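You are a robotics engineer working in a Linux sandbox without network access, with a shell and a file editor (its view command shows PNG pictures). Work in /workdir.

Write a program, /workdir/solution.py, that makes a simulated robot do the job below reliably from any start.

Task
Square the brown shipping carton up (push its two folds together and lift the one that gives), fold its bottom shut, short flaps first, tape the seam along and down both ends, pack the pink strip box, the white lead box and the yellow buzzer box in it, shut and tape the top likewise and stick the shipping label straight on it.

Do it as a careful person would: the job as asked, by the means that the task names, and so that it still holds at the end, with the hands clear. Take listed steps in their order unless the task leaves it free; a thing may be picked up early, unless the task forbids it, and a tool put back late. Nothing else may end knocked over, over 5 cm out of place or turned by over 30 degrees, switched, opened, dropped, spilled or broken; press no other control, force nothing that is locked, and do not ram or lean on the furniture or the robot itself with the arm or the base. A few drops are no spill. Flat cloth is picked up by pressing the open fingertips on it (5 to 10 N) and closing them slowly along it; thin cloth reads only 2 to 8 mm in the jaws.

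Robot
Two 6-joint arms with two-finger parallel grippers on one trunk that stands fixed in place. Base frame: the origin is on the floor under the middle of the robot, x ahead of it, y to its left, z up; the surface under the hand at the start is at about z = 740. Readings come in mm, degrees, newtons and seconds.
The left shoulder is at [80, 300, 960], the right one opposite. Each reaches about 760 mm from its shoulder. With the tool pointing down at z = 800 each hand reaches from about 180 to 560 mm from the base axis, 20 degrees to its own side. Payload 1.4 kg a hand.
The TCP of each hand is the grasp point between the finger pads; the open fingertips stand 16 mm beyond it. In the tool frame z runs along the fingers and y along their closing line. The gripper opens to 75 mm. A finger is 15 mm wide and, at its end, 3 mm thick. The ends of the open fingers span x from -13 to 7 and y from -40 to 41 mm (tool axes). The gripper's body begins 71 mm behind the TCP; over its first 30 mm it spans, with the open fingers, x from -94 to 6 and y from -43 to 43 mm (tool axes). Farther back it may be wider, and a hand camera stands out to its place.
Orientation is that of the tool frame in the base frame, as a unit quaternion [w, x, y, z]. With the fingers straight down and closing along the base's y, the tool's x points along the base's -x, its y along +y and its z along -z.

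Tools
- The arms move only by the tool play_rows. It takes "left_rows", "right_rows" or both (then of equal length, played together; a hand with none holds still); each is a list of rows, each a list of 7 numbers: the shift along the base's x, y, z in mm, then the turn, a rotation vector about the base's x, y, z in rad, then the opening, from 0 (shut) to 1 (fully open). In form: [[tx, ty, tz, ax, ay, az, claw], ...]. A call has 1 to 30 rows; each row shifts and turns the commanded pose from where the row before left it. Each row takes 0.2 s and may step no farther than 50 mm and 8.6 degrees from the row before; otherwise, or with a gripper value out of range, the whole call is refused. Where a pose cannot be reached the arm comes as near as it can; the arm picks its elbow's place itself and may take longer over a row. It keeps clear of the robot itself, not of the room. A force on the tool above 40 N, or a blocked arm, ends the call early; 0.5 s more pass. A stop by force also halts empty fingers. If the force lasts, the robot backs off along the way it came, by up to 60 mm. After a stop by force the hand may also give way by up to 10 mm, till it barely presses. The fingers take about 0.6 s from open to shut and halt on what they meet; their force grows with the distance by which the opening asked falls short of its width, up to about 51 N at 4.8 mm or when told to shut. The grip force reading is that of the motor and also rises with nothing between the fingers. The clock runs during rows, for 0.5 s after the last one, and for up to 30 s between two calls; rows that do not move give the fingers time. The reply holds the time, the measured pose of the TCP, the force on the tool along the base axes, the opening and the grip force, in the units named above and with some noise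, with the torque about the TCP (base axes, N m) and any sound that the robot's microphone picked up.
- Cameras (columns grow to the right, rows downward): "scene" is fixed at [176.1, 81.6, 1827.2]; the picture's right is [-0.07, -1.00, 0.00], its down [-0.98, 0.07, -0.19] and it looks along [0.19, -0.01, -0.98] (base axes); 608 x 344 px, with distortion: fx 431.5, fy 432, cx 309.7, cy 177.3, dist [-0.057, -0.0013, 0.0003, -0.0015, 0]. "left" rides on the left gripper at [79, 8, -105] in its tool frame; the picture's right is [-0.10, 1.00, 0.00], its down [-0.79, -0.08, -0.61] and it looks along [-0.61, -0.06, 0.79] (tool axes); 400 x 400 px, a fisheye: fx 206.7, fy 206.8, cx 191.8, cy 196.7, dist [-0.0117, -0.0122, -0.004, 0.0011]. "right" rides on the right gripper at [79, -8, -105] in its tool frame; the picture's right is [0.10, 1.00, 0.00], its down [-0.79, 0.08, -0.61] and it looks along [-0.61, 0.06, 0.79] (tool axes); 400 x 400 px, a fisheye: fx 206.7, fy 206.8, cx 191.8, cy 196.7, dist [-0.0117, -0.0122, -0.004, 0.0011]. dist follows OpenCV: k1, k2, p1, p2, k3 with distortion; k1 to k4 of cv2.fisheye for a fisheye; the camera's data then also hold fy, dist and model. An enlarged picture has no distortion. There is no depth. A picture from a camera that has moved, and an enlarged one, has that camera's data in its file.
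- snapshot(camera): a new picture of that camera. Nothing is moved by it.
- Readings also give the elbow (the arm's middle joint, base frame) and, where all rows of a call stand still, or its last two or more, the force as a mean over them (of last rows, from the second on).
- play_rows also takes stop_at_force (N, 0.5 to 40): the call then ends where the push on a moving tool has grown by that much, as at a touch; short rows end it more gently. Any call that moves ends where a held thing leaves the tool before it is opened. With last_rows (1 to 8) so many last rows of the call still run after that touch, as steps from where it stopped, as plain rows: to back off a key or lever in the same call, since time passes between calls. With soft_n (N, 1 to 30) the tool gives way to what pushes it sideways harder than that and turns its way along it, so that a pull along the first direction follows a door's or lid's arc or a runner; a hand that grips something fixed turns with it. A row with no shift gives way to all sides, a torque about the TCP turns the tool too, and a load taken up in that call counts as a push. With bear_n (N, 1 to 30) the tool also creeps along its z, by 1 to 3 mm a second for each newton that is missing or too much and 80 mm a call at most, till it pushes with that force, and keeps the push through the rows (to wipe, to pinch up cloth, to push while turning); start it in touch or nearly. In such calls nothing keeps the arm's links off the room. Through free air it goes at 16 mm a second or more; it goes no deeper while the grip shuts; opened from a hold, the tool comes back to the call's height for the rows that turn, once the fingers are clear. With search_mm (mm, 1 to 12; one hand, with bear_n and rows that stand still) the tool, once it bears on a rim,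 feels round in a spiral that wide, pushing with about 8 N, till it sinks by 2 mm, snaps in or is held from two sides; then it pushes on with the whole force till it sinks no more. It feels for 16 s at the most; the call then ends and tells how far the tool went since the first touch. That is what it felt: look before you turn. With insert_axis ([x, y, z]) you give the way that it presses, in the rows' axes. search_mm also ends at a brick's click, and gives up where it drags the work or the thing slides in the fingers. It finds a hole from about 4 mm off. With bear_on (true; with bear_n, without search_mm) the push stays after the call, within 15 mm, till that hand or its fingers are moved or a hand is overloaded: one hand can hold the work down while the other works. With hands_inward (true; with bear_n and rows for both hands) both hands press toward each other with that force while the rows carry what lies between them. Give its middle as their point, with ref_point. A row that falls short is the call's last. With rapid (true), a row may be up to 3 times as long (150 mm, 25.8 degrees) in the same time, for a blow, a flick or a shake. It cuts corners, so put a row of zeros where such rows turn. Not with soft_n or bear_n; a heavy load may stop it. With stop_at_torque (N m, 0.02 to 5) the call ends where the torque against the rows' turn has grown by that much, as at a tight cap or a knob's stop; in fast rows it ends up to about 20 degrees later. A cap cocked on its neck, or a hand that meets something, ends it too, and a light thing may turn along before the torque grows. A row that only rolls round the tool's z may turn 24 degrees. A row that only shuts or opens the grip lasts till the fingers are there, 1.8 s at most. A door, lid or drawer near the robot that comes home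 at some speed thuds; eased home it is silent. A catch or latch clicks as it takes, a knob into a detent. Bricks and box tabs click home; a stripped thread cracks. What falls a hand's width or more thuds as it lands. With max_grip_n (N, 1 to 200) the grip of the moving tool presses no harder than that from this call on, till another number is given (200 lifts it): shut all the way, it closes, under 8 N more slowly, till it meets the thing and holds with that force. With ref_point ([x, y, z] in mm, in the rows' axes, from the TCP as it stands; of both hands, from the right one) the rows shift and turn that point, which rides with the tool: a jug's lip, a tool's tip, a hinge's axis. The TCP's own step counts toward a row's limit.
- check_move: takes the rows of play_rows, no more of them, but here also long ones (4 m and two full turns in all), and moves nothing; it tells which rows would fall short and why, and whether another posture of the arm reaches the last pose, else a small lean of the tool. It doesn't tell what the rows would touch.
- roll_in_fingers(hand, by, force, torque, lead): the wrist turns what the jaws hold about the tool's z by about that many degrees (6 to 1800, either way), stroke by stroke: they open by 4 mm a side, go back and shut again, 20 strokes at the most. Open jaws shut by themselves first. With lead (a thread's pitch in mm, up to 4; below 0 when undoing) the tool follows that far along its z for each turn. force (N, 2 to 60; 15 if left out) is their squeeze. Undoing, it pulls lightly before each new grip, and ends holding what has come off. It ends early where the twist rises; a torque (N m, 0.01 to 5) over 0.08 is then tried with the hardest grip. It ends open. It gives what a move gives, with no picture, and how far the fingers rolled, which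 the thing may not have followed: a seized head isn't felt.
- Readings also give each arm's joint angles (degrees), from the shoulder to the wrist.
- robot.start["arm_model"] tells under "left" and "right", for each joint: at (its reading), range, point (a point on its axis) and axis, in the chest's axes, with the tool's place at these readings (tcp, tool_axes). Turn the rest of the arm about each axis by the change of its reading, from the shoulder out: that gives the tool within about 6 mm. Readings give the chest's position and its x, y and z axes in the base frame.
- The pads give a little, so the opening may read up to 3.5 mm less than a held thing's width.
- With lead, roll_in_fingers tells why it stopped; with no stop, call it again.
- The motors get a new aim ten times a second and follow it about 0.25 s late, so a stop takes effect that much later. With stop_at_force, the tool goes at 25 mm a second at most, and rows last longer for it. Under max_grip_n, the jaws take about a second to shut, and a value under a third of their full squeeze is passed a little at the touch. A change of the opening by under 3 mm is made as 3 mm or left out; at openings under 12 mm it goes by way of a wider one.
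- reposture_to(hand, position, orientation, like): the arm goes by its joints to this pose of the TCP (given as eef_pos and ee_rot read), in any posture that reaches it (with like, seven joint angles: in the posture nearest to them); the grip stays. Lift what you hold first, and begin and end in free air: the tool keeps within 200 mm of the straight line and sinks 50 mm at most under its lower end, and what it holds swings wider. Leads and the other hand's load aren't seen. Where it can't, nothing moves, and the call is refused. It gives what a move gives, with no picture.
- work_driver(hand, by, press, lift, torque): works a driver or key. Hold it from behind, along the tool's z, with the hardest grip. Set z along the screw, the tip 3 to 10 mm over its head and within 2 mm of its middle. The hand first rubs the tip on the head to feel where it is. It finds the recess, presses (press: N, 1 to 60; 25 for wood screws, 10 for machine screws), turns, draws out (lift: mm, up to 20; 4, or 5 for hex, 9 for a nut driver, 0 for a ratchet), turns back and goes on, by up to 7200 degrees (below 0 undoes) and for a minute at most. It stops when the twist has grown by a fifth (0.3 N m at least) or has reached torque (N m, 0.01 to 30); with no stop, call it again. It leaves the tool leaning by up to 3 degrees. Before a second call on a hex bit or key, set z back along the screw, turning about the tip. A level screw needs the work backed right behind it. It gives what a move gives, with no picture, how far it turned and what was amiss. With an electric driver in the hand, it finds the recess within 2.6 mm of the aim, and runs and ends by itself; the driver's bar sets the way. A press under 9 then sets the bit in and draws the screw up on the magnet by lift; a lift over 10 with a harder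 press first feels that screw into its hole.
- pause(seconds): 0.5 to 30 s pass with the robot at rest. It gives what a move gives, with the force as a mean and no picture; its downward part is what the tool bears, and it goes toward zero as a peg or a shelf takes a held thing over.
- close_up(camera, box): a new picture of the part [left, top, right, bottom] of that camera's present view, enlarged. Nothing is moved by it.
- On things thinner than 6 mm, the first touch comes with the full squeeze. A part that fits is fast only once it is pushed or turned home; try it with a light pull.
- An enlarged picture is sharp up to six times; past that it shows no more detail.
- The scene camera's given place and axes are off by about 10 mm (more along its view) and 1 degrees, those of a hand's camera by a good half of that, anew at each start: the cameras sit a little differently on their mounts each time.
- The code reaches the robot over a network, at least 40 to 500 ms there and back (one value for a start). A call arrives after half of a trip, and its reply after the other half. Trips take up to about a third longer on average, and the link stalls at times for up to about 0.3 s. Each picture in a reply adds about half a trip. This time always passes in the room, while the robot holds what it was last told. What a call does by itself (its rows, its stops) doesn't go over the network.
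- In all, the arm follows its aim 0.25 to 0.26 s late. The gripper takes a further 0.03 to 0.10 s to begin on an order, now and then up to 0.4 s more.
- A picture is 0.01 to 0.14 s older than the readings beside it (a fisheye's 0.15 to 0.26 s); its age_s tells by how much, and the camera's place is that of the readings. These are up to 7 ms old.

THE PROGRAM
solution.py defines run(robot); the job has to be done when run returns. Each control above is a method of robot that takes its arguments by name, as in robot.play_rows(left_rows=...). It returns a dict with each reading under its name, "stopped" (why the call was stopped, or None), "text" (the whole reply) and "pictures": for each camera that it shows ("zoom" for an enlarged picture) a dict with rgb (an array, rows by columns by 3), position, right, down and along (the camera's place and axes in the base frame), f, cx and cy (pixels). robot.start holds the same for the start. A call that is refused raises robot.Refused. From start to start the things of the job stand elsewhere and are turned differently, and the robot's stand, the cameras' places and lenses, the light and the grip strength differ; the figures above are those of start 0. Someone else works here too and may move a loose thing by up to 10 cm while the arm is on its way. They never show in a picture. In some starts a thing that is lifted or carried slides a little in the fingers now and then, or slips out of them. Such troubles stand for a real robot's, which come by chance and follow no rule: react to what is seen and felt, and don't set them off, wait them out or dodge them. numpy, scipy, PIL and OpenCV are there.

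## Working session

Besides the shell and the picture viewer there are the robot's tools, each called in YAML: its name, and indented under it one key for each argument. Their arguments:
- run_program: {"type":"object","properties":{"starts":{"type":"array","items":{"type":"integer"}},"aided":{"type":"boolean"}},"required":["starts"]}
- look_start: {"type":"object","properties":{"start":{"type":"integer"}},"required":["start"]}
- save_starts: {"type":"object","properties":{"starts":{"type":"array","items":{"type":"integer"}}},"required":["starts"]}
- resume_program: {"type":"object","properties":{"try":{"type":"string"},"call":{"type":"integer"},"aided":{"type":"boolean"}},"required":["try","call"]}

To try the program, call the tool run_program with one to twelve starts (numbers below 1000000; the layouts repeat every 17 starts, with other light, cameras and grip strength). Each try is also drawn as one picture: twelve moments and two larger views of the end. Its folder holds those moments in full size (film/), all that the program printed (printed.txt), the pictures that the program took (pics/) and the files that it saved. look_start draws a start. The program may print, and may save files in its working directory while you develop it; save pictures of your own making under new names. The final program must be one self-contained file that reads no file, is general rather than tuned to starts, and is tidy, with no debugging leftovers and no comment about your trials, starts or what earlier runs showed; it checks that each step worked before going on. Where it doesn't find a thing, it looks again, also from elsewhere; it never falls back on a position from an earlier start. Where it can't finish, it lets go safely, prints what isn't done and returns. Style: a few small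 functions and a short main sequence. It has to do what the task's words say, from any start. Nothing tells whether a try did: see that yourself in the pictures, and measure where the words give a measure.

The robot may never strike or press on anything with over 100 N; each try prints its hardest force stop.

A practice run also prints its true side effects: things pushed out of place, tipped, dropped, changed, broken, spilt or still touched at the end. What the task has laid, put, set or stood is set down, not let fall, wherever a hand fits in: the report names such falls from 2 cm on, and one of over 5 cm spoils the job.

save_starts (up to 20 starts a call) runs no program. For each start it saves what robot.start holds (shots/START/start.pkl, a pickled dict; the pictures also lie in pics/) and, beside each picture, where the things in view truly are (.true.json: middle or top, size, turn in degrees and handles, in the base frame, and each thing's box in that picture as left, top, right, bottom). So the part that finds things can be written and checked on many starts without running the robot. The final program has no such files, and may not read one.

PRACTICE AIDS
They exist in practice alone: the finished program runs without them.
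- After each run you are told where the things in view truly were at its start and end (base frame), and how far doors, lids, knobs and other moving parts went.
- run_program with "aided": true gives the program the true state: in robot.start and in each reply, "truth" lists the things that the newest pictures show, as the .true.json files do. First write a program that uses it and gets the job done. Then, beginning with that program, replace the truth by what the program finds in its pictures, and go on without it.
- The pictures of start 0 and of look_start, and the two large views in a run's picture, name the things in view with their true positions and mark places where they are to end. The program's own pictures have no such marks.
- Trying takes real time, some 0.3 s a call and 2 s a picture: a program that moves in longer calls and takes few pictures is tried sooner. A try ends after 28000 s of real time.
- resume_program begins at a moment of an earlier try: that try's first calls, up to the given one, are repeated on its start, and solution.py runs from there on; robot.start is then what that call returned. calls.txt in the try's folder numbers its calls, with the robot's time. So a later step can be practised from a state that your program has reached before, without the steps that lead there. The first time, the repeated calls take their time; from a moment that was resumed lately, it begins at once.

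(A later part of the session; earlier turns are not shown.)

```bash
cd /workdir; cat fin/rig.py fin/plan.py fin/hands.py
```

```text
from kin import *
from cam import *
from plan import *

JOINT_LAG = vec(0.3, 1.0, 0.9, 0.7, 0.9, 0.6)
JOINT_GIVE = vec(0.06, 0.085, 0.06, 0.42, 0.65, 0.5)
JOINT_SPRING = np.radians(vec(80, 80, 80, 10, 10, 10))
MOST_TRIM = vec(3.5, 3.5, 3.5, 14, 14, 8)
TIP = vec(-3, 0, 16)


class Failed(Exception):
    """A step of the job did not work."""


def check(fine, what):
    if not fine:
        raise Failed(what)


def weight_torques(hand, q):
    """Rough torque (N m) of the arm's own weight about each joint."""
    T, points, directions = chain(hand, q)
    masses = vec(1.3, 0.9, 0.45, 0.35, 0.55, 0.1)
    places = np.vstack([(points[1:4] + points[2:5]) / 2, apply(T, [(-44, 0, -150), (-44, 0, -90), (70, 0, -110)])])
    first = [0, 0, 1, 2, 3, 4]
    moments = np.array([masses[k:] @ (places[k:] - points[j]) for j, k in enumerate(first)])
    return 0.00981 * (moments[:, 0] * directions[:, 1] - moments[:, 1] * directions[:, 0])


class Arm:
    """One arm: its calibration, its aim, the push it keeps up and what was last commanded."""

    def __init__(self, hand, reply):
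        self.hand = hand
        self.offset, self.mount = np.zeros(6), np.eye(4)
        self.claw = min(1.0, reply[hand + '_grip_width'] / 75)
        self.least_width, self.adrift = 0.0, False
        self.carry(None)
        self.read(reply)
        self.rest_here(reply)

    def carry(self, name, grip=np.eye(4), spheres=(), weight=0.0, middle=(0, 0, 0), point=None):
        """Note what the hand holds with this grip: spheres round it, its weight, its middle and its working point."""
        back = inv(grip)
        self.load, self.hold, self.held = name, grip, [(*apply(back, sphere[:3]), sphere[3]) for sphere in spheres]
        self.weight, self.weight_at, self.point = weight, apply(back, middle), TIP if point is None else apply(back, point)

    def rest_here(self, reply):
        """At the start and after a stop, the commanded pose is the measured one."""
        self.sent = read_pose(reply, self.hand)
        self.push, self.lead, self.trim = np.zeros(3), np.zeros(6), np.zeros(6)
        self.aim = self.at()

    def read(self, reply):
        self.q = read_joints(reply, self.hand)
        self.width, self.force = reply[self.hand + '_grip_width'], np.array(reply[self.hand + '_wrist_force'])

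    def error(self, q):
        return self.offset + JOINT_GIVE * weight_torques(self.hand, q)

    def strain(self):
        """Degrees by which the joints trail their command beyond friction."""
        trail = joints_for(self.hand, self.sent)[0] - self.q
        return trail - np.clip(trail, -JOINT_LAG, JOINT_LAG)

    def at(self):
        """Where the tool truly is."""
        return chain(self.hand, self.q + self.error(self.q) - JOINT_GIVE * JOINT_SPRING * self.strain())[0]

    def motor_joints(self, T):
        q = joints_for(self.hand, T)[0]
        return q - self.error(q)

    def margin(self, T):
        q, free = joints_for(self.hand, T)
        q = q - self.offset
        return min((q - JOINT_LOW).min(), (JOINT_HIGH - q).min()) + min(0.0, free + 2)

    def effort(self, q, push):
        """Extra joint angles that make the tool push with this force and bear its load."""
        T, points, directions = chain(self.hand, q)
        moments = np.cross(apply(T, self.point) - points, push) + np.cross(apply(T, self.weight_at) - points, self.weight * Z)
        return (moments * directions).sum(1) / 1000 * (1 / JOINT_SPRING + JOINT_GIVE)

    def command(self, T, push):
        """The pose to command, led a little so that joint friction does not leave the tool behind."""
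        q = self.motor_joints(T)
        self.lead = np.clip(self.lead + np.clip(4 * (q - self.motor_joints(self.aim)), -1.2, 1.2), -JOINT_LAG, JOINT_LAG)
        self.aim, self.push = T, push
        return self.pose_for(q + self.lead + self.trim + self.effort(q, push))

    def pose_for(self, q):
        return chain(self.hand, np.clip(q, JOINT_LOW + 0.7, JOINT_HIGH - 0.7))[0]

    def row(self, T):
        step = np.r_[T[:3, 3] - self.sent[:3, 3], rotvec(T[:3, :3] @ self.sent[:3, :3].T), self.claw]
        self.sent, self.least_width = T, 0.0 if self.claw else self.least_width
        return step.tolist()


class Rig:
    def __init__(self, robot):
        self.robot, self.reply = robot, robot.start
        self.arms = {hand: Arm(hand, robot.start) for hand in SIDE}
        self.blocks, self.things, self.moved, self.scene_shift = {}, {}, False, np.eye(4)
        self.scene = self.edge = self.wall = self.carton = self.last_seen = self.gun_home = None

    def take(self, reply):
        self.reply = reply
        for arm in self.arms.values():
            arm.read(reply)

    def send(self, commands, **options):
        """Play commanded poses, one a row; steps that are too long for a row are split. Tells whether nothing stopped them."""
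        fine = {h: [self.arms[h].sent] for h in commands}
        for goals in zip(*commands.values()):
            starts = [poses[-1] for poses in fine.values()]
            parts = int(max(max(gap(a, b) / vec(48, 8.3)) for a, b in zip(starts, goals))) + 1
            for poses, a, b in zip(fine.values(), starts, goals):
                poses += [blend(a, b, (k + 1) / parts) for k in range(parts)]
        for i in range(1, len(poses), 30):
            self.take(self.robot.play_rows(**{h + '_rows': [self.arms[h].row(T) for T in fine[h][i:i + 30]] for h in fine}, **options))
            stop, self.moved = self.reply['stopped'] or '', True
            short = re.findall(r'(left|right) hand out of reach.*?row (\d+).*?short by ([\d.]+)', self.reply['text'])
            slipped = [h for h, arm in self.arms.items() if arm.width < arm.least_width]
            log('STOP', stop, short, slipped) if stop or short or slipped else 0  #D
            if 'left the tool' in stop and not slipped:
                row = min(i + int(re.search(r'row (\d+)', stop)[1]), len(poses) - 1)
                rest = {h: fine[h][row:] if h in fine else [arm.sent] * (len(poses) - row) for h, arm in self.arms.items()}
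                for h, arm in self.arms.items():
                    arm.sent = read_pose(self.reply, h)
                return self.send(rest, **options)
            for arm in self.arms.values() if stop else ():
                arm.rest_here(self.reply)
            check(not slipped, 'something slipped out of the fingers')
            if stop:
                return False
            if short:
                row = i + int(short[0][1])
                for h in fine:
                    self.arms[h].sent = fine[h][row - 1]
                for h, _, missing in short:
                    before, aim = fine[h][row - 2:row]
                    self.arms[h].sent, self.arms[h].adrift = blend(aim, before, min(1, float(missing) / max(1, gap(aim, before)[0]))), True
                return row < len(poses) and self.send({h: fine[h][row:] for h in fine}, **options)
        return True

    def anchor(self, hand):
        """After a row that fell short the commanded pose is not known; this sets it anew, in free air."""
        arm = self.arms[hand]
        x, y, z, w = Rotation.from_matrix(arm.sent[:3, :3]).as_quat()
        with suppress(self.robot.Refused):
            self.take(self.robot.reposture_to(hand=hand, position=arm.sent[:3, 3].tolist(), orientation=[w, x, y, z], like=list(self.reply[hand + '_joint angles'])))
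            arm.adrift = False
        log('ANCHOR', hand, arm.adrift, joints_for(hand, arm.sent)[0] - arm.q, self.reply['text'][:200])  #D

    def move(self, paths, claw=None, push=None, speed=100.0, spin=25.0, rest=0, **options):
        """Both hands pass their poses together, at mm and degrees a second at most, and build up a push."""
        size = max(len(p) if isinstance(p, list) else 1 for p in paths.values())

        def spread(first, values):
            values = [first] + (values if isinstance(values, list) else [values])
            return values + values[-1:] * (size + 1 - len(values))
        pushes = {h: spread(self.arms[h].push, (push or {}).get(h, self.arms[h].push)) for h in paths}
        paths = {h: spread(self.arms[h].aim, p) for h, p in paths.items()}
        seconds = [max(max(*(gap(paths[h][k], paths[h][k + 1]) / vec(speed, spin)),
                           np.linalg.norm(pushes[h][k + 1] - pushes[h][k]) / 20, 1e-4) for h in paths) for k in range(size)]
        clock = np.r_[0, np.cumsum(seconds)]
        marks = np.interp(np.linspace(0, clock[-1], int(np.ceil(clock[-1] / 0.2)) + 1)[1:], clock, np.arange(size + 1))
        marks = [(min(int(m), size - 1), m - min(int(m), size - 1)) for m in list(marks) + [size] * rest]
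        commands = {}
        for h, p in paths.items():
            arm, f = self.arms[h], pushes[h]
            arm.claw = (claw or {}).get(h, arm.claw)
            poses = [blend(p[k], p[k + 1], s) for k, s in marks]
            worst = min(poses, key=arm.margin)
            log('UNREACHABLE', h, worst[:3, 3], joints_for(h, worst)) if arm.margin(worst) < 0 else 0  #D
            check(arm.margin(worst) > min(0, arm.margin(arm.aim)) - 9, 'the %s hand cannot reach its place' % h)
            commands[h] = [arm.command(T, f[k] + s * (f[k + 1] - f[k])) for T, (k, s) in zip(poses, marks)]
        return self.send(commands, **options)

    def room(self, hand, skip=()):
        """A function that tells how far spheres of this arm keep from everything known."""
        other = self.arms['left' if hand == 'right' else 'right']
        others = whole_arm(other.hand, other.aim, other.width, other.held)
        blocks = FIXED + [b for name, b in self.blocks.items() if name not in skip]
        return lambda spheres: clearance(spheres, blocks, others)

    def travel(self, hand, goal, claw=None, speed=170, spin=35):
        """A planned move through free air."""
        arm = self.arms[hand]
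        width = max(arm.width, 75 * (claw or 0))
        way, free = plan_path(joints_for(hand, arm.aim)[0], joints_for(hand, goal)[0], lambda q: balls(hand, q, width, arm.held), self.room(hand))
        log('TIGHT', hand, free, goal[:3, 3]) if free < 0 else 0  #D
        if self.move({hand: [chain(hand, q)[0] for q in way]}, None if claw is None else {hand: claw}, speed=speed, spin=spin) and arm.adrift:
            self.anchor(hand)

    def settle(self, *hands, within=2.0, tries=3):
        """Small corrections in free air until the tools are at their aims."""
        for _ in range(tries):
            commands = {}
            for h in hands:
                arm = self.arms[h]
                if np.linalg.norm(apply(arm.at(), arm.point) - apply(arm.aim, arm.point)) > within:
                    goal = arm.motor_joints(arm.aim)
                    held = arm.trim + arm.effort(goal, arm.push)
                    miss, pull = goal - arm.q, joints_for(h, arm.sent)[0] - held - arm.q
                    way = np.sign(miss)
                    lead = way * np.clip(way * pull, 0.7 * JOINT_LAG, 3 * JOINT_LAG)
                    arm.lead = np.where(np.abs(miss) > 0.15, lead, pull - miss)
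                    commands[h] = [arm.pose_for(goal + arm.lead + held)]
            if not commands:
                break
            self.send(commands)

    def firm(self, paths, push=None, bearing=None, limit=1.0, **options):
        """Like move, but after each pose the command is led by what the tools lag, except along a bearing direction."""
        for goals in zip(*paths.values()):
            if not self.move(dict(zip(paths, goals)), push=push, **options):
                return False
            for h in paths:
                arm, free = self.arms[h], (bearing or {}).get(h, np.zeros(3))
                off = apply(arm.at(), arm.point) - apply(arm.aim, arm.point)
                miss = arm.motor_joints(shifted(arm.aim, free * (free @ off))) - arm.q
                arm.trim = np.clip(arm.trim + 0.8 * (miss - np.clip(miss, -0.3, 0.3)), -limit * MOST_TRIM, limit * MOST_TRIM)
        return True

    def relax(self, *hands):
        for h in hands:
            self.arms[h].trim = np.zeros(6)

    def grip(self, claw, **options):
        for h, opening in claw.items():
            self.arms[h].claw = opening
        return self.send({h: [self.arms[h].sent] for h in claw}, **options)

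    def look(self, camera, box=None):
        """A picture, taken at rest, with the camera's corrected pose."""
        if self.moved and camera in self.arms:
            self.take(self.robot.pause(seconds=0.5))
            self.moved = False
        if box is None:
            reply = self.robot.snapshot(camera=camera)
        else:
            reply = self.robot.close_up(camera=camera, box=[int(b) for b in box])
        view = View(reply['pictures'][camera if box is None else 'zoom'])
        view.camera, view.given = camera, view.T
        view.arms = {h: copy.copy(arm) for h, arm in self.arms.items()}
        view.truth, view.time = reply.get('truth'), self.reply['time']  #D
        self.correct(view)
        return view

    def correct(self, view):
        if view.camera in view.arms:
            arm = view.arms[view.camera]
            view.T = arm.at() @ inv(chain(arm.hand, arm.q)[0]) @ view.given @ arm.mount
        else:
            view.T = self.scene_shift @ view.given
from kin import *

TABLE = 740.0
FIXED = [(pose((0, 0, TABLE - 200)), (2000, 2000, 200)), (pose((0, 0, 672)), (182, 430, 200)),
         (pose((60, 300, 900)), (62, 62, 85)), (pose((60, -300, 900)), (62, 62, 85)), (pose((-70, 0, 1300)), (40, 40, 500))]


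def balls(hand, q, width, held=()):
    """Spheres (x, y, z, radius) that cover the hand, the forearm and what the hand holds."""
    T, points, _ = chain(hand, q)
    finger = [(-3, 2, 9, 8), (-7, 6, -12, 13), (-10, 12, -38, 17), (-38, 10, -45, 15), (-10, 24, -72, 20), (-72, 16, -72, 20)]
    own = [(x, s * (y + width / 2), z, r) for x, y, z, r in finger for s in (1, -1)]
    own += [(x, y, -86, 21) for x in (-9, -44, -79) for y in (-28, 28)]
    own += [(79, 8 * SIDE[hand], -105, 22), (38, 0, -118, 14), (-44, 0, -130, 38), (-85, 0, -125, 26)]
    own = np.array(own + list(held), float)
    own[:, :3] = apply(T, own[:, :3])
    arm = [np.r_[points[4], 40]] + [np.r_[points[3] + s * (points[2] - points[3]), 40] for s in (0, 0.25, 0.5, 0.75, 1)]
    return np.vstack([own, arm])


def whole_arm(hand, T, width, held=()):
    """Spheres that also cover the upper arm, for the other arm to keep clear of."""
    q = joints_for(hand, T)[0]
    points = chain(hand, q)[1]
    return np.vstack([balls(hand, q, width, held)] + [np.r_[points[1] + s * (points[2] - points[1]), 40] for s in (0, 0.25, 0.5, 0.75)])


def clearance(spheres, blocks, others=None):
    """Least distance of spheres from blocks (pose, half sizes) and from other spheres."""
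    least = np.inf
    for T, half in blocks:
        d = np.abs((spheres[:, :3] - T[:3, 3]) @ T[:3, :3]) - half
        least = min(least, (np.linalg.norm(d.clip(0), axis=1) + d.max(1).clip(None, 0) - spheres[:, 3]).min())
    if others is not None:
        apart = np.linalg.norm(spheres[:, None, :3] - others[:, :3], axis=2) - spheres[:, 3:] - others[:, 3]
        least = min(least, apart.min() - 10)
    return least


def plan_path(start, goal, shape, room, want=22.0):
    """Joint angles from start to goal that keep shape(q) clear by room(spheres), with as few bends as needed."""
    ends = [(shape(q), room(shape(q))) for q in (start, goal)]

    def steps(a, b):
        return np.linspace(a, b, int(np.abs(b - a).max() / 3) + 2)[1:]

    def slack(way, floor):
        least = 0.0
        for q in way[np.argsort(np.arange(len(way)) * 0.618 % 1)]:
            s = shape(q)
            need = min([want] + [free - 2 + 0.12 * np.abs(s - end).max() for end, free in ends])
            least = min(least, room(s) - need)
            if least <= floor:
                break
        return least
    random = np.random.default_rng(0)
    high = vec((start[0] + goal[0]) / 2, -5, 80, 50, 0, (start[5] + goal[5]) / 2)
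    best, score = None, -np.inf
    for k in range(500):
        shares = [(), (0.5,), (0.15, 0.85)][min(k, 1 + k % 2)]
        lift, wide = random.uniform(0, min(1, 0.15 + k / 60)), min(35, 4 + k / 6)
        vias = [start + s * (goal - start) for s in shares]
        vias = [np.clip(q + lift * (high - q) + random.normal(0, wide, 6) * (1, .6, .8, 1, 1, 1), JOINT_LOW + 6, JOINT_HIGH - 6) for q in vias]
        corners = [start] + vias + [goal]
        way = np.vstack([steps(a, b) for a, b in zip(corners, corners[1:])])
        free = slack(way, score)
        if free > score:
            best, score = way, free
        if score >= 0:
            break
    return best, score
from rig import *

ROLLER = vec(141.5, -50.5, 0)
SHORT_FOLD = [(150, 40, 52, 26, 15), (105, 40, 52, 26, 15), (85, 40, 50, 26, 15), (70, 38, 44, 28, 15), (60, 22, 24, 32, 8), (56, 8, -3, 38, 3), (60, 0, -27, 42, 0)]


def tool(p, z, x=None, y=None, point=TIP):
    """Tool pose with the fingertips at p and the fingers along z."""
    R = axes(z, x=x, y=y)
    return pose(np.asarray(p, float) - R @ point, R)


def slanted(azimuth, tilt):
    """The direction that leans from straight down toward an azimuth."""
    return turn(Z, azimuth) @ turn(Y, -tilt) @ -Z


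def aimed(p, azimuth, tilt, roll=0):
    fingers = slanted(azimuth, tilt)
    return tool(p, fingers, x=turn(fingers, roll) @ -Z)


def azimuth_of(v):
    return np.degrees(np.arctan2(v[1], v[0]))


def natural(hand, p, tilt):
    """The hand leaning away from its shoulder."""
    return aimed(p, azimuth_of(p - arm_base(hand)), tilt)


def seam_frame(x, y, z, swivel=0):
    """Frame of a carton's opening: x along the seam to the right, y away from the robot."""
    return pose((x, y, z), turn(Z, swivel - 90))


def end_tool(S, hand, p, slope, lean=0):
    """A hand that reaches in from its own end of the opening S, jaws across the seam; p's x counts toward that end."""
    end = -SIDE[hand]
    R = turn(X, lean) @ axes(slanted(0, -end * slope), x=vec(end, 0, -1))
    return S @ pose(vec(*p) * (end, 1, 1) - R @ TIP, R)


def short_tool(S, hand, stage):
    """A hand on its way to folding the short flap at its end."""
    return end_tool(S, hand, SHORT_FOLD[stage][:3], *SHORT_FOLD[stage][3:])


def fold_tools(F, angle, out=(0, 0), up=0):
    """Both hands on the two folds of the lying carton, whose walls stand at this angle; F lies under its lower wall."""
    astride = np.interp(angle, (45, 86), (0, 1))
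    fold = vec(111 + out[1] - 7 * astride, -25, 7 + up + 5 * astride) + turn(Y, -angle) @ (150, 0, 0)
    right = tool(fold, slanted(0, -30 - angle / 8), x=-Y, point=TIP + (0, 9, 0))
    return {'left': F @ tool((-115 - out[0], -25, 2 + up), slanted(0, 35), x=-Y), 'right': F @ about(fold, right[:3, 1], -10) @ right}


def lip_tool(S, off, deep=22):
    """The left hand's jaws round the upper flap of a lying carton, coming from above and from the left."""
    along, across = turn(X, -28) @ -Z, turn(X, -28) @ Y
    return S @ pose((0, 77, 77) + along * deep + across * off, axes(along * np.cos(0.66) + X * np.sin(0.66), x=-X))


def hang_tool(S):
    """The left hand that holds the standing carton by its far flap."""
    return S @ pose((0, 77, 55), axes(slanted(0, 38), x=-X))


def wall_tool(S, angle, off=10, z=-20):
    """The left hand's far finger outside the left wall, which stands at this angle."""
    p = vec(-110, 75, z) + turn(Z, angle) @ (-100, off, 0)
    return end_tool(S, 'left', (-p[0], p[1] - 38, z), 48)


def flap_tool(S, angle=0, height=54, out=88):
    """The left hand's fingers astride the far flap, which is folded by this angle."""
    return about(apply(S, (0, 77, 0)), S[:3, 0], angle) @ end_tool(S, 'left', (out, 77, height), 69)


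def bridge_tool(S, p):
    """The right hand lying over both short flaps."""
    return S @ tool(p, slanted(194, 47), x=turn(Z, 14) @ (-1, 0, 1))


def near_tool(S, angle, height):
    """The open right hand's near fingertip on the near flap, which is folded by this angle."""
    return end_tool(S, 'right', vec(-25, -39, 0) + turn(X, -angle) @ (0, -5, height), 34)


def corner_tool(S, hand, out=0):
    """Open jaws round an upright edge of the carton: the far left one or the near right one."""
    end, swivel = -SIDE[hand], azimuth_of(S[:3, 1])
    outward = unit((end, -end, 0))
    azimuth, twist = (45 - 0.75 * swivel, 12 - 0.5 * swivel) if hand == 'left' else (20 - 0.6 * swivel, -8)
    return S @ tool(vec(end * 114, -end * 79, -26) + outward * (out - 21), slanted(azimuth_of(-outward) + azimuth, 48), y=-turn(Z, twist + 90) @ outward)


def clamp_tool(K, hand, out=0):
    """Open fingertips on an end wall of the carton whose middle is K."""
    end = -SIDE[hand]
    R = turn(X, -33) @ axes((-end * np.cos(0.244), np.sin(0.244), 0), x=Y)
    return K @ pose(vec(end * (114 + out), -25, 8) - R @ TIP, R)


def gun_at(S, along, height, lean):
    """Pose of the tape gun whose roller is at this place over the seam and which runs to the left."""
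    R = turn(Y, lean) @ np.column_stack([-Z, X, -Y])
    return S @ pose((along, 0, height) - R @ ROLLER, R)


def side_tool(S, p):
    """The left hand reaching onto the carton from its far side."""
    return aimed(apply(S, p), azimuth_of(S[:3, 1]) - 150, 55, -60)


def box_grip(size, off, tilt, deep=17):
    return tool((-off, 0, size[2] / 2 - deep), slanted(0, tilt), x=X)


def label_grip(azimuth, pitch, deep=14):
    return tool((deep - 57, 0, 0), slanted(azimuth, 90 - pitch), y=Z)


GRIP_TO_TAPE = tool((-42, -17, -5), slanted(0, 15), x=X, point=np.zeros(3))
```

```bash
cd /workdir; cat fin/carton.py fin/track.py fin/dev.py fin/things.py
```

```text
from things import *

FLAPS = ('near', 'far', 'left', 'right')
FLAT_OPENING = pose((-2, -50.5, 0), turn(X, 90))


class Carton:
    """The carton as seen from the opening S that is being worked on: the angle of its walls, of each flap, and of the flaps at the other end."""

    def __init__(self, S, **angles):
        self.S, self.angles = S, {'walls': 90.0, 'other': 0.0, **dict.fromkeys(FLAPS, 0.0), **angles}

    def lies(self):
        return abs(self.S[2, 2]) < 0.5

    def slant(self):
        """From the middle of the opening to the middle of the far wall."""
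        return turn(Z, self.angles['walls']) @ (75, 0, 0) + 2 * Y

    def changed(self, x=0, y=0, yaw=0, **angles):
        """The carton slid on the table and with other angles; the near wall stays in place as the walls turn."""
        new = Carton(self.S, **{**self.angles, **angles})
        new.S = slid(self.S, (x, y, yaw)) @ pose(new.slant() - self.slant())
        return new

    def panels(self):
        """Walls and flaps, each as its middle and two half edges."""
        across = turn(Z, self.angles['walls']) @ X
        outward = np.cross(across, Z)
        sides = [(-self.slant(), 110 * X, -Y, 0), (self.slant(), 110 * X, Y, 0), (-110 * X - 2 * outward, 73 * across, -outward, 4), (110 * X + 2 * outward, 73 * across, outward, 4)]
        panels = []
        for name, (middle, half, out, sunk) in zip(FLAPS, sides):
            panels.append((middle - 50.5 * Z, half * 1.02, (50.5 - sunk) * Z))
            for angle, end in ((self.angles[name], 1), (self.angles['other'], -1)):
                flap = 38.5 * (np.cos(np.radians(angle)) * end * Z - np.sin(np.radians(angle)) * out)
                panels.append((middle + (end * (50.5 - sunk) - 50.5) * Z + flap, half, flap))
        panels = np.array(panels) @ self.S[:3, :3].T
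        panels[:, 0] += self.S[:3, 3]
        return panels

    def corners(self):
        panels = self.panels()
        return panels[:, :1] + vec((1, 1), (1, -1), (-1, -1), (-1, 1)) @ panels[:, 1:]

    def block(self):
        points = apply(inv(self.S), self.corners().reshape(-1, 3))
        return self.S @ pose((points.max(0) + points.min(0)) / 2), np.ptp(points, axis=0) / 2 + 2

    def turned_over(self):
        """The same carton, shut at this end, as seen from its other opening."""
        return Carton(self.S @ pose((0, 0, -101), turn(X, 180)), walls=180 - self.angles['walls'], other=90.0)


def flat_carton(middle):
    """The flat carton whose outline has this middle."""
    return Carton(pose((*middle[:2, 3], TABLE + 6.6), middle[:3, :3]) @ FLAT_OPENING, walls=2)


def flat_middle(carton):
    """The middle of a lying carton's outline once it is pressed flat."""
    return carton.changed(walls=2).S @ inv(FLAT_OPENING)


def under(carton):
    """The frame on the table under the middle of a lying carton's lower wall."""
    return carton.S @ pose(-carton.slant() - (0, 2, 50.5), turn(X, -90))


def far_wall_frame(carton):
    """The opening as it will be when the walls are square and the far wall has stayed in place."""
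    return carton.S @ pose(carton.slant() - 77 * Y)


def by_far_wall(S, **angles):
    """The carton whose far wall stands as that of a square carton at S does."""
    return Carton(S @ pose(77 * Y - Carton(S, **angles).slant()), **angles)
from carton import *

EDGE_SPOTS = np.array([np.roll((1, side, along), 0) if k == 0 else (1, along, side) for k in (0, 1) for side in (-1, 1) for along in np.linspace(-0.86, 0.86, 7)], float)
EDGE_OUT = np.where(np.abs(EDGE_SPOTS) == 1, EDGE_SPOTS, 0) * (0, 1, 1)
EDGE_RUN = np.abs(EDGE_OUT[:, [0, 2, 1]])
CARTON = {'card': 1, 'tape': 0.8, 'green': -1, 'grey': -0.8, 'pink': -0.3, 'yellow': -0.3, 'red': -0.3}
TICKS = np.linspace(-1, 1, 41)
NAMES = ('x', 'y', 'yaw', 'walls', *FLAPS)


def depths(panels, eye, points):
    """How far behind each point its line of sight passes through each panel; inf where it misses."""
    normals = units(np.cross(panels[:, 1], panels[:, 2]))
    local = np.linalg.inv(np.stack([panels[:, 1], panels[:, 2], normals], 1))
    start, ways = (eye - panels[:, :1]) @ local, units(points - eye) @ local
    far = -start[..., 2] / (ways[..., 2] + 1e-9)
    hit = (np.abs(start + far[..., None] * ways).max(-1) < 1) & (far > 0)
    return np.where(hit, far - np.linalg.norm(points - eye, axis=1), np.inf)


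def edge_profiles(view, carton, reach):
    """For the edge spots that a view shows: their numbers, their directions across the edge, and how well the picture fits each shift that way."""
    panels, eye = carton.panels(), view.T[:3, 3]
    points, runs, outs = ((table @ panels).reshape(-1, 3) for table in (EDGE_SPOTS, EDGE_RUN, EDGE_OUT))
    normals = units(np.cross(runs, outs))
    across = units(np.cross(runs, points - eye))
    across *= np.sign((across * outs).sum(1))[:, None]
    points = points + 2 * np.abs((normals * across).sum(1))[:, None] * across
    beyond = depths(panels, eye, points + 3.5 * across)
    parallel = np.abs(normals[::len(EDGE_SPOTS)] @ normals.T) > 0.94
    px = view.project(points + np.array([0 * across, across, units(runs)]))
    shown = np.flatnonzero((beyond.min(0) > -12) & ~(parallel & (beyond < 25)).any(0) & (depths(panels, eye, points - 2.5 * across).min(0) > -25)
                           & np.isfinite(px).all((0, 2)) & (resample(view, view.free, points[None])[0] > 0.5))
    if not len(shown):
        return shown, across[shown], np.zeros((0, len(TICKS))), np.zeros(0), np.zeros(0)
    spot, step, run = (a[shown, None, None] for a in (px[0], px[1] - px[0], px[2] - px[0]))
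    scale = np.linalg.norm(step, axis=-1, keepdims=True)
    lines = spot + reach * TICKS[:, None] * step + vec(-2.5, 0, 2.5)[:, None, None] * run
    half = np.maximum(max(1.0, reach / 20), 1.0 / scale) * step
    inner, outer = (cv2.remap(view.layers, (lines + s * half).reshape(len(shown), -1, 2).astype(np.float32), None, cv2.INTER_LINEAR).reshape(len(shown), 3, -1, 4) for s in (-1, 1))
    free = np.minimum(inner[..., 3], outer[..., 3]).min(1) > 0.99
    change = ((inner - outer)[..., :2].mean(1) ** 2).sum(-1)
    edge = change / (change + 100) * free
    card = (inner + outer)[..., 2].mean(1) / 2
    outline = np.isinf(beyond.min(0))[shown]
    behind = np.exp(-np.abs(TICKS[:, None] - TICKS) * 3) * (TICKS[:, None] > TICKS + 0.06) / 5
    weight = np.sqrt(np.linalg.norm(runs[shown], axis=1) / 60) * (0.8 if view.camera == 'scene' else np.minimum(1, scale.ravel() / 0.9))
    inside, outside = (free - card) @ behind.T, card @ behind
    fit = edge - 0.4 * free - 0.25 * inside - 0.1 * outline[:, None] * outside
    return shown, across[shown], fit * weight[:, None], weight, outline


def varied(carton, change):
    return carton.changed(*change[:3], **{name: carton.angles[name] + c for name, c in zip(NAMES[3:], change[3:])})


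def strayed(carton, guess):
    """The change that leads from the guess to the carton."""
    turns = {name: carton.angles[name] for name in NAMES[3:]}
    S = guess.changed(**turns).S
    yaw = azimuth_of(turn(Z, -azimuth_of(S[:3, 0])) @ carton.S[:3, 0])
    return np.r_[(carton.S - S)[:2, 3], yaw, [turns[name] - guess.angles[name] for name in turns]]


def snug(views, carton, reach, guess, spread):
    """Shift the carton's edges by up to reach so that they fit the pictures best; also gives the fit."""
    spots = [(EDGE_SPOTS @ varied(carton, change).panels()).reshape(-1, 3) for change in np.eye(9, 8)]
    found = [edge_profiles(view, carton, reach) for view in views]
    shown, across, fits, weights, outline = (np.concatenate(part) for part in zip(*found))
    slopes = ((np.array(spots[:-1]) - spots[-1])[:, shown] * across).sum(2)
    fits = np.pad(gaussian_filter1d(fits, max(2, 1.2 * 20 / reach), axis=1, mode='nearest'), ((0, 0), (1, 1)), 'minimum')
    rows, off = np.arange(len(shown)), strayed(carton, guess)

    def score(changes):
        ticks = (changes @ slopes * (20 / reach) + 21.5).clip(0, 42).astype(int)
        return fits[rows, ticks].sum(1) - 1.5 * np.log1p(((off + changes) / spread) ** 2).sum(1)
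    random = np.random.default_rng(0)
    middle, width = np.zeros(8), np.minimum(reach * vec(0.4, 0.4, 0.15, 0.2, 0.3, 0.3, 0.3, 0.3), spread)
    for _ in range(8):
        changes = middle + width * random.normal(size=(250, 8))
        best = changes[np.argsort(-score(changes))[:20]]
        middle, width = best.mean(0), 0.3 * width + 0.7 * best.std(0)
    return varied(carton, middle), score(middle[None])[0], weights[outline > 0].sum()


def prepare(view):
    card = evidence(view, CARTON)
    logs = 100 * np.log(cv2.GaussianBlur(view.rgb.astype(np.float32), (0, 0), 0.7) + 8)
    view.layers = np.dstack([logs.mean(2), 1.5 * (logs[..., 0] - logs[..., 1]), card, view.free]).astype(np.float32)


def track(views, guess, loose):
    """The carton near a guess that fits the pictures best, with the angles that are loose; and how well it fits."""
    for view in views:
        prepare(view)
    spread = vec(12, 12, 4, *(25 if name in loose else 3 for name in NAMES[3:]))

    def best_of(cartons, *reaches):
        for reach in reaches:
            fits = sorted((snug(views, carton, reach, guess, spread) for carton in cartons), key=lambda fit: -fit[1])
            cartons = [fit[0] for fit in fits[:max(2, len(fits) // 4)]]
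        return fits[0]

    def unfolded(best):
        for name in loose:
            tried = best_of([best[0].changed(**{name: angle}) for angle in range(2, 104, 12)], 14)[0]
            best = best_of([best[0], tried, tried], 8)
        return best
    best = unfolded(best_of([guess, best_of([guess], 32)[0]], 14, 8))
    for yaw, enough in ((0, 0.2), (22, 0.1), (-22, 0.1)):
        if best[1] < enough * best[2]:
            starts = [guess, guess.changed(**best[0].angles)][:1 + bool(loose)]
            wide = [start.changed(x, y, yaw) for x, y in itertools.product(range(-90, 91, 36), repeat=2) for start in starts]
            best = max(best, unfolded(best_of(wide, 36, 22, 14, 8)), key=lambda fit: fit[1])
    return Carton(best[0].S, **{**guess.angles, **{name: best[0].angles[name] for name in loose}}), best[1] / max(best[2], 1)
import pickle, os, time, traceback, sys
np.set_printoptions(precision=1,suppress=True,linewidth=200)
_logf=open('log.txt','w'); _trf=open('trace.txt','w'); DEV={'n':0,'G':np.eye(4),'look':0,'step':''}
def log(*a): print(*a,file=_logf,flush=True)
def status(rig,tag='',hands=SIDE):
    for h in hands:
        a=rig.arms[h]; T=a.at()
        log('  ',tag,'t%.0f'%rig.reply['time'],h[0],'at',T[:3,3],'err',T[:3,3]-a.aim[:3,3],'%.1fdeg'%gap(T,a.aim)[1],'F',a.force,'w',a.width)
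class Counted:
    def __init__(s,robot): s.__dict__.update(_r=robot,start=robot.start,Refused=robot.Refused)
    def __getattr__(s,k):
        f=getattr(s._r,k)
        def g(**a):
            if k=='play_rows' and FILM and not a.pop('whole',0):
                n=len(a.get('left_rows') or a['right_rows'])
                for i in range(0,n,FILM):
                    r=g(whole=1,**{q:x[i:i+FILM] if q.endswith('rows') else x for q,x in a.items()}); spy(RIG[0],r)
                    if r['stopped']: break
                return r
            DEV['n']+=1; r=f(**a)
            if k in('play_rows','pause') and RIG:
                w=sys._getframe(1); st=[]
                while w: st.append('%s:%d'%(w.f_code.co_name,w.f_lineno)); w=w.f_back
                print(DEV['n'],'t%.1f'%r['time'],len(a.get('left_rows') or a.get('right_rows') or []),'<'.join(x.split(':')[0] for x in st[1:4]),*['| %s q %s trail %s F %s w %.1f g %.0f'%(h[0],read_joints(r,h),joints_for(h,RIG[0].arms[h].sent)[0]-read_joints(r,h),np.array(r[h+'_wrist_force']),r[h+'_grip_width'],r[h+'_grasp_force']) for h in SIDE if h+'_rows' in a],r['stopped'] or '',file=_trf,flush=True)
            for l in r['text'].split('\n'):
                if 'hear' in l and 'rip' not in l: log('     HEARD',l[:100])
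            return r
        return g
RIG=[]
def spy(rig,r=None,tag=''):
    rig.moved=False
    for a in rig.arms.values(): a.read(r or rig.reply)
    V=close_up(rig,vec(380,0,840),260)+[rig.look(h) for h in SIDE if h[0] in SPY]; T=truths(V); c=rig.carton and true_carton(T,rig.carton,DEV['G']); keep('spy',V)
    P=[apply(inv(under(c) if abs(c.S[2,1])>0.7 else c.S),apply(a.at(),a.point)).round() if c else a.at()[:3,3].round() for a in rig.arms.values()]
    log('     spy',tag,DEV['look'],c and show(c),'L',P[0],rig.arms['left'].force.round(),'R',P[1],rig.arms['right'].force.round())
def truths(views): return {t['name'].replace('brown shipping carton','c').strip():t for v in views for t in v.truth or []}
def true_things(T):
    o={k.split()[0]:pose(t['centre'],turn(Z,t['yaw'])) for k,t in T.items() if 'box' in k}
    if 'c inside' in T: t=T['c inside']; R=turn(Z,t['yaw']); o['flat']=pose(vec(*t['top'][:2],745)+44.5*R[:,1]+77*R[:,0],R)
    if 'red tape gun' in T: t=T['red tape gun']; o['gun']=pose(t['centre'],turn(Z,t['yaw']))
    if 'shipping label' in T: t=T['shipping label']; o['label']=pose(t['centre'],turn(Z,t['yaw']+90))
    return o
def yaw_of(T): return np.degrees(np.arctan2(T[1,0],T[0,0]))
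def miss(k,F,T):
    p=180 if k in BOXES else 360
    return '%s %s'%(k,None) if F is None else '%s %s %.0f'%(k,F[:2,3].round(),yaw_of(F))+('' if T is None else ' err %s %.1f'%(F[:2,3]-(DEV['G']@T)[:2,3],(yaw_of(F)-yaw_of(DEV['G']@T)+p/2)%p-p/2))
def keep(name,views,**extra):
    os.makedirs('looks',exist_ok=True); DEV['look']+=1
    V=[{**{k:x for k,x in v.__dict__.items() if k not in('colours','free')},'arms':{h:a.__dict__ for h,a in v.arms.items()}} for v in views]
    pickle.dump(dict(extra,views=V,G=DEV['G'],step=DEV['step'],n=DEV['n']),open('looks/%03d_%s.pkl'%(DEV['look'],name),'wb'))
def align(rig,views,F):
    T=true_things(truths(views)); ks=[k for k in F if F[k] is not None and k in T and gap(F[k],T[k])[0]<60]
    if len(ks)>2:
        A=np.array([F[k][:3,3] for k in ks]); B=np.array([T[k][:3,3] for k in ks]); a,b=A.mean(0),B.mean(0)
        R=turn(Z,np.degrees(np.arctan2(np.cross(B-b,A-a)[:,2].sum(),((A-a)*(B-b))[:,:2].sum()))); DEV['G']=pose((a-R@b)*(1,1,0),R)
    log('edge %.0f wall %.0f'%(rig.edge,rig.wall),'|'.join(miss(k,F[k],T.get(k)) for k in F))
def noted(rig,name,views,F):
    log('   #%d'%(DEV['look']+1),'t%.0f'%rig.reply['time'],miss(name,F,true_things(truths(views)).get(name)),[v.camera[0] for v in views]); keep(name,views,found=F,near=rig.things.get(name),thing=name)
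def cparts(th):
    c,s=np.cos(np.radians(th)),np.sin(np.radians(th)); P={}
    for n,p,h in (('front',(-75*c,-75*s-2),50.5),('back',(75*c,75*s+2),50.5),('left',(-110-2*s,2*c),46.5),('right',(110+2*s,-2*c),46.5)):
        P['c %s wall'%n if n!='front' else 'c']=('centre',vec(p[0],0,p[1]))
        P['c %s bottom flap'%n]=('pivot',vec(p[0],-h,p[1])); P['c %s top flap'%n]=('pivot',vec(p[0],h,p[1]))
    return P
def true_carton(T,guess,G):
    top=guess.angles['other']>45; last=DEV.setdefault('angles',{})
    last.update({k:t['now'] for k,t in T.items() if 'now' in t})
    th=next((T[k]['now'] if k!='c back wall' else 180-T[k]['now'] for k in ('c left wall','c right wall','c back wall') if k in T),last.get('th',2)); last['th']=th
    P=cparts(th); ks=[k for k in P if k in T]
    if len(ks)<3: return None
    A=[P[k][1] for k in ks]; B=[vec(*T[k][P[k][0]]) for k in ks]; a,b=np.mean(A,0),np.mean(B,0)
    A=[p-a for p in A]; B=[p-b for p in B]
    for k in ks:
        if 'flap' in k and k.split()[1] in('front','back'):
            A.append(X*60*(1 if k in('c back bottom flap','c front top flap') else -1)); B.append(60*vec(*T[k]['axis']))
    R=Rotation.align_vectors(np.array(B),np.array(A))[0].as_matrix(); K=G@pose(b-R@a,R)
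    sx=1 if K[:3,0]@guess.S[:3,0]>0 else -1; z=Y*(1 if top else -1); y=np.cross(z,X*sx)
    S=K@pose(z*50.5,np.column_stack([X*sx,y,z])); e='top' if top else 'bottom'
    names=dict(far='back' if y[2]>0 else 'front',near='front' if y[2]>0 else 'back',right='right' if sx>0 else 'left',left='left' if sx>0 else 'right')
    c=Carton(S,walls=180-th if top else th,other=guess.angles['other'],**{k:last.get('c %s %s flap'%(n,e),0) for k,n in names.items()})
    c.legs=[last.get('c %s %s flap'%(n,'bottom' if top else 'top'),0) for n in names.values()]; return c
def show(c): return '%s yaw %.1f tip %.0f '%(c.S[:3,3],yaw_of(c.S)+90,np.degrees(np.arccos(min(1,max(abs(c.S[2,2]),abs(c.S[2,1]))))))+' '.join('%s=%.0f'%(k[0],a) for k,a in c.angles.items() if k!='other')
def tracked(rig,views,guess,loose,c,fit):
    T=truths(views); true=true_carton(T,c,DEV['G']); tag='   #%d t%.0f %s'%(DEV['look']+1,rig.reply['time'],''.join(v.camera[0] for v in views))
    keep('carton',views,guess=(guess.S,guess.angles),loose=loose,true=true and (true.S,true.angles,true.legs),blocks=dict(rig.blocks),found=(c.S,c.angles))
    log(tag,show(c),'fit %.2f'%fit,'| off' if true else '',*([c.S[:2,3]-true.S[:2,3],'%.1f'%(yaw_of(c.S)-yaw_of(true.S)),' '.join('%s%+.0f'%(k[0],a-true.angles[k]) for k,a in c.angles.items() if abs(a-true.angles[k])>4),'tip %s'%show(true).split('tip ')[1].split()[0]] if true else []))
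def peek(rig,*cams):
    r=[rig.look(c) for c in cams]; return r,truths(r)
def gunlog(rig,S,tag):
    R=rig.arms['right']; s=''
    if tag in('ready','first half','down'):
        V,T=peek(rig,'right','scene'); keep('gun_held',V,grip=R.hold,S=S); g=T.get('red tape gun')
        if g: s='grip off %s'%apply(inv(R.at()@inv(R.hold)),apply(DEV['G'],g['centre']))
    log('    ',tag,'roller',apply(inv(S),apply(R.at(),R.point)),'F',S[:3,:3].T@R.force,'w',R.width,s)
def boxlog(rig):
    V,T=peek(rig,'left'); keep('packed',V,S=rig.carton.S)
    log('     boxes',*['%s %s %.0f tilt %s'%(k[:5],apply(inv(rig.carton.S)@DEV['G'],t['centre']).round(),t['yaw'],t.get('tilt')) for k,t in T.items() if 'box' in k])
def labellog(rig,tag):
    V,T=peek(rig,'right','scene'); keep('label_'+tag,V,S=rig.carton.S); t=T.get('shipping label'); R=rig.arms['right']
    log('     label',tag,t and (apply(inv(rig.carton.S)@DEV['G'],t['centre']).round(),'yaw',t['yaw']+yaw_of(DEV['G'])-yaw_of(rig.carton.S),'tilt',t.get('tilt')),'w',R.width)
def pack_state(rig):
    d={k:v for k,v in rig.__dict__.items() if k not in('robot','arms','scene','carton','reply','last_seen')}
    return dict(rig=d,arms={h:a.__dict__ for h,a in rig.arms.items()},scene=rig.scene and {k:v for k,v in rig.scene.__dict__.items() if k not in('arms','colours','free')},carton=rig.carton and (rig.carton.S,rig.carton.angles),dev=dict(DEV))
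def run_dev(robot):
    rig=Rig(Counted(robot)); first=0; RIG.append(rig)
    if RESUME:
        s=pickle.load(open('/workdir/runs/%s/ck%02d.pkl'%RESUME,'rb')); first=RESUME[1]; rig.__dict__.update(s['rig']); DEV.update(s['dev'])
        for h in SIDE: rig.arms[h].__dict__.update(s['arms'][h])
        rig.scene=View.__new__(View); rig.scene.__dict__.update(s['scene']); rig.last_seen=rig.carton=s['carton'] and Carton(s['carton'][0],**s['carton'][1])
    try:
        for k,(step,_) in enumerate(STEPS):
            if first<=k<=LAST:
                DEV['step']='%02d_%s'%(k,step.__name__); log('== %d %s call %d t%.0f'%(k,step.__name__,DEV['n'],rig.reply['time'])); pickle.dump(pack_state(rig),open('ck%02d.pkl'%k,'wb')); attempt(rig,step)
        log('DONE t%.0f'%rig.reply['time']); pickle.dump(pack_state(rig),open('ck%02d.pkl'%(min(LAST,len(STEPS))+1),'wb')); log('call',DEV['n'])
    except Failed as e: log('FAILED',e,'call',DEV['n'])
    except Exception: log('CRASH',traceback.format_exc()[-900:])
run=run_dev
from see import *

BOXES = {'pink': vec(115, 52, 36), 'white': vec(105, 55, 38), 'yellow': vec(80, 54, 34)}
LABEL, LABEL_HEIGHT = vec(114, 76, 0), 75
FLAT = vec(374, 255, 10)
SOLID = {'grey': 1, 'pink': 1, 'yellow': 1, 'tape': 1, 'green': -1, 'card': -0.6}
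CARD = {'card': 1, 'tape': 0.6, 'green': -1, 'grey': -0.5, 'pink': -0.2, 'yellow': -0.5, 'red': -0.5}
ROLL = {'red': 1, 'tape': 1, 'pink': 0.5, 'green': -1, 'grey': -0.6, 'card': -0.3}
RED = {'red': 1, 'pink': 0.3, 'tape': -1, 'green': -1, 'grey': -0.6, 'card': -1, 'yellow': -1}
PAPER = {'white': 2, 'grey': -1, 'green': -1, 'card': -1}
GUN_PARTS = np.array([[(36 + 35 * np.cos(a), 10.5 + 35 * np.sin(a), 24) for a in np.arange(32) * np.pi / 16], block(vec(126, 17.5, 26), (-86, -17, 0))])


def area(height, near, edge, reach=170, step=4.0):
    """A level grid round a pose, or over the whole table, which begins at x = edge."""
    if near is None:
        return lattice(pose((edge + 340, -70, TABLE + height)), (380, 720), step)
    return lattice(pose((*near[:2, 3], TABLE + height)), (reach, reach), step)


def find_table(views):
    """The x of the table's near edge and the y of its left edge."""
    grid = lattice(pose((450, 0, TABLE)), (450, 950), 5)
    green = cv2.morphologyEx((overhead(views, {'green': 1}, grid) > 0.5).astype(np.uint8), cv2.MORPH_OPEN, np.ones((7, 7)))
    spots = grid[green > 0]
    return np.percentile(spots[np.abs(spots[:, 1]) < 300, 0], 0.5), np.percentile(spots[spots[:, 0] < 550, 1], 99.5)


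def find_leaflet(marks):
    """The block behind the leaflet's printed face."""
    spots = marks[(marks[:, 2] > TABLE + 90) & (marks[:, 2] < TABLE + 290) & (marks[:, 0] > 480)]
    for most in (60, 25, 10, 5):
        plane = np.linalg.lstsq(np.c_[spots[:, 1:] - (0, TABLE), np.ones(len(spots))], spots[:, 0], rcond=None)[0]
        spots = spots[np.abs(np.c_[spots[:, 1:] - (0, TABLE), np.ones(len(spots))] @ plane - spots[:, 0]) < most]
    y = np.percentile(spots[:, 1], (1, 99)).mean()
    foot = pose((plane[2] + plane[0] * y, y, TABLE), turn(Z, -np.degrees(np.arctan(plane[0]))) @ turn(Y, np.degrees(np.arctan(plane[1]))))
    return foot @ pose((100, 0, 130)), vec(100, 235, 180)


def find_box(views, near, edge, name):
    size, grid = BOXES[name], area(BOXES[name][2], near, edge)
    hues = {hue: 5 if hue == name else -4 for hue in ('pink', 'yellow', 'tape', 'red')}
    if name == 'white':
        hues.update(white=1, card=-2)
    layers = [(overhead(views, SOLID, grid), oblong(size, 16), 85), (overhead(views, hues, grid), oblong(size + 12), 75)]
    T, score = best_place(grid, layers, range(0, 180, 12))
    log('   ', name, 'score %.2f' % score)  #D
    if score > 1.3:
        return fit_outline(views, shifted(T, -size[2] / 2 * Z), [block(size)], SOLID)


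def find_flat(views, near, edge):
    """The flat carton's middle, with x from its short panel to its printed one."""
    grid = area(FLAT[2], near, edge - 60, 330)
    T, score = best_place(grid, [(overhead(views, CARD, grid), oblong(FLAT, 20), 250)], range(0, 180, 6))
    log('    flat score %.2f' % score)  #D
    if score > 0.8:
        T = fit_outline(views, shifted(T, -FLAT[2] / 2 * Z), tiles(FLAT, (7, 5, 1)), CARD)
        if near is not None:
            return slid(T, (0, 0, 180 * (T[:3, 0] @ near[:3, 0] < 0)))
        ink = 0
        for view in best_views(views, T[:3, 3], 10):
            strip = lattice(shifted(T, 7 * Z), (150, 28), 1.5)
            dark = cv2.morphologyEx(resample(view, view.rgb[..., 1], strip), cv2.MORPH_BLACKHAT, np.ones((9, 9)))
            seen = cv2.erode(resample(view, view.free * (colours(view)['card'] > 0.3), strip), np.ones((5, 5)))
            ink += seen[:, -60:].mean() * seen[:, :60].mean() * ((dark * seen)[:, -60:].mean() - (dark * seen)[:, :60].mean())
        log('    ink %.1f' % ink)  #D
        return slid(T, (0, 0, 180 * (ink < 0)))


def find_gun(views, near, edge):
    grid = area(45, near, edge - 60, 260)
    layers = [(overhead(views, ROLL, grid), oblong((96, 96), 18, (36, 8)), 130), (overhead(views, {'red': 1}, grid), oblong((120, 28), 0, (-90, -17)), 160)]
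    T, score = best_place(grid, layers, range(0, 360, 8))
    log('    gun score %.2f' % score)  #D
    if score > 1.0:
        return fit_outline(views, shifted(T, -16 * Z), GUN_PARTS, RED)


def find_label(views, near, edge):
    """The label's middle, with x from its free end into the feeder."""
    grid = area(LABEL_HEIGHT, near, edge)
    feeder = overhead(views, {'grey': 2, 'white': -2}, grid)
    T, score = best_place(grid, [(overhead(views, PAPER, grid), oblong(LABEL, 14), 85), (feeder, oblong((118, 118), 0, (25, 0)), 110)], range(0, 360, 8))
    log('    label score %.2f' % score)  #D
    if score > 1.5:
        return fit_outline(views, T, [block(LABEL)], PAPER)


FINDERS = {'flat': find_flat, 'gun': find_gun, 'label': find_label, **{name: partial(find_box, name=name) for name in BOXES}}
```

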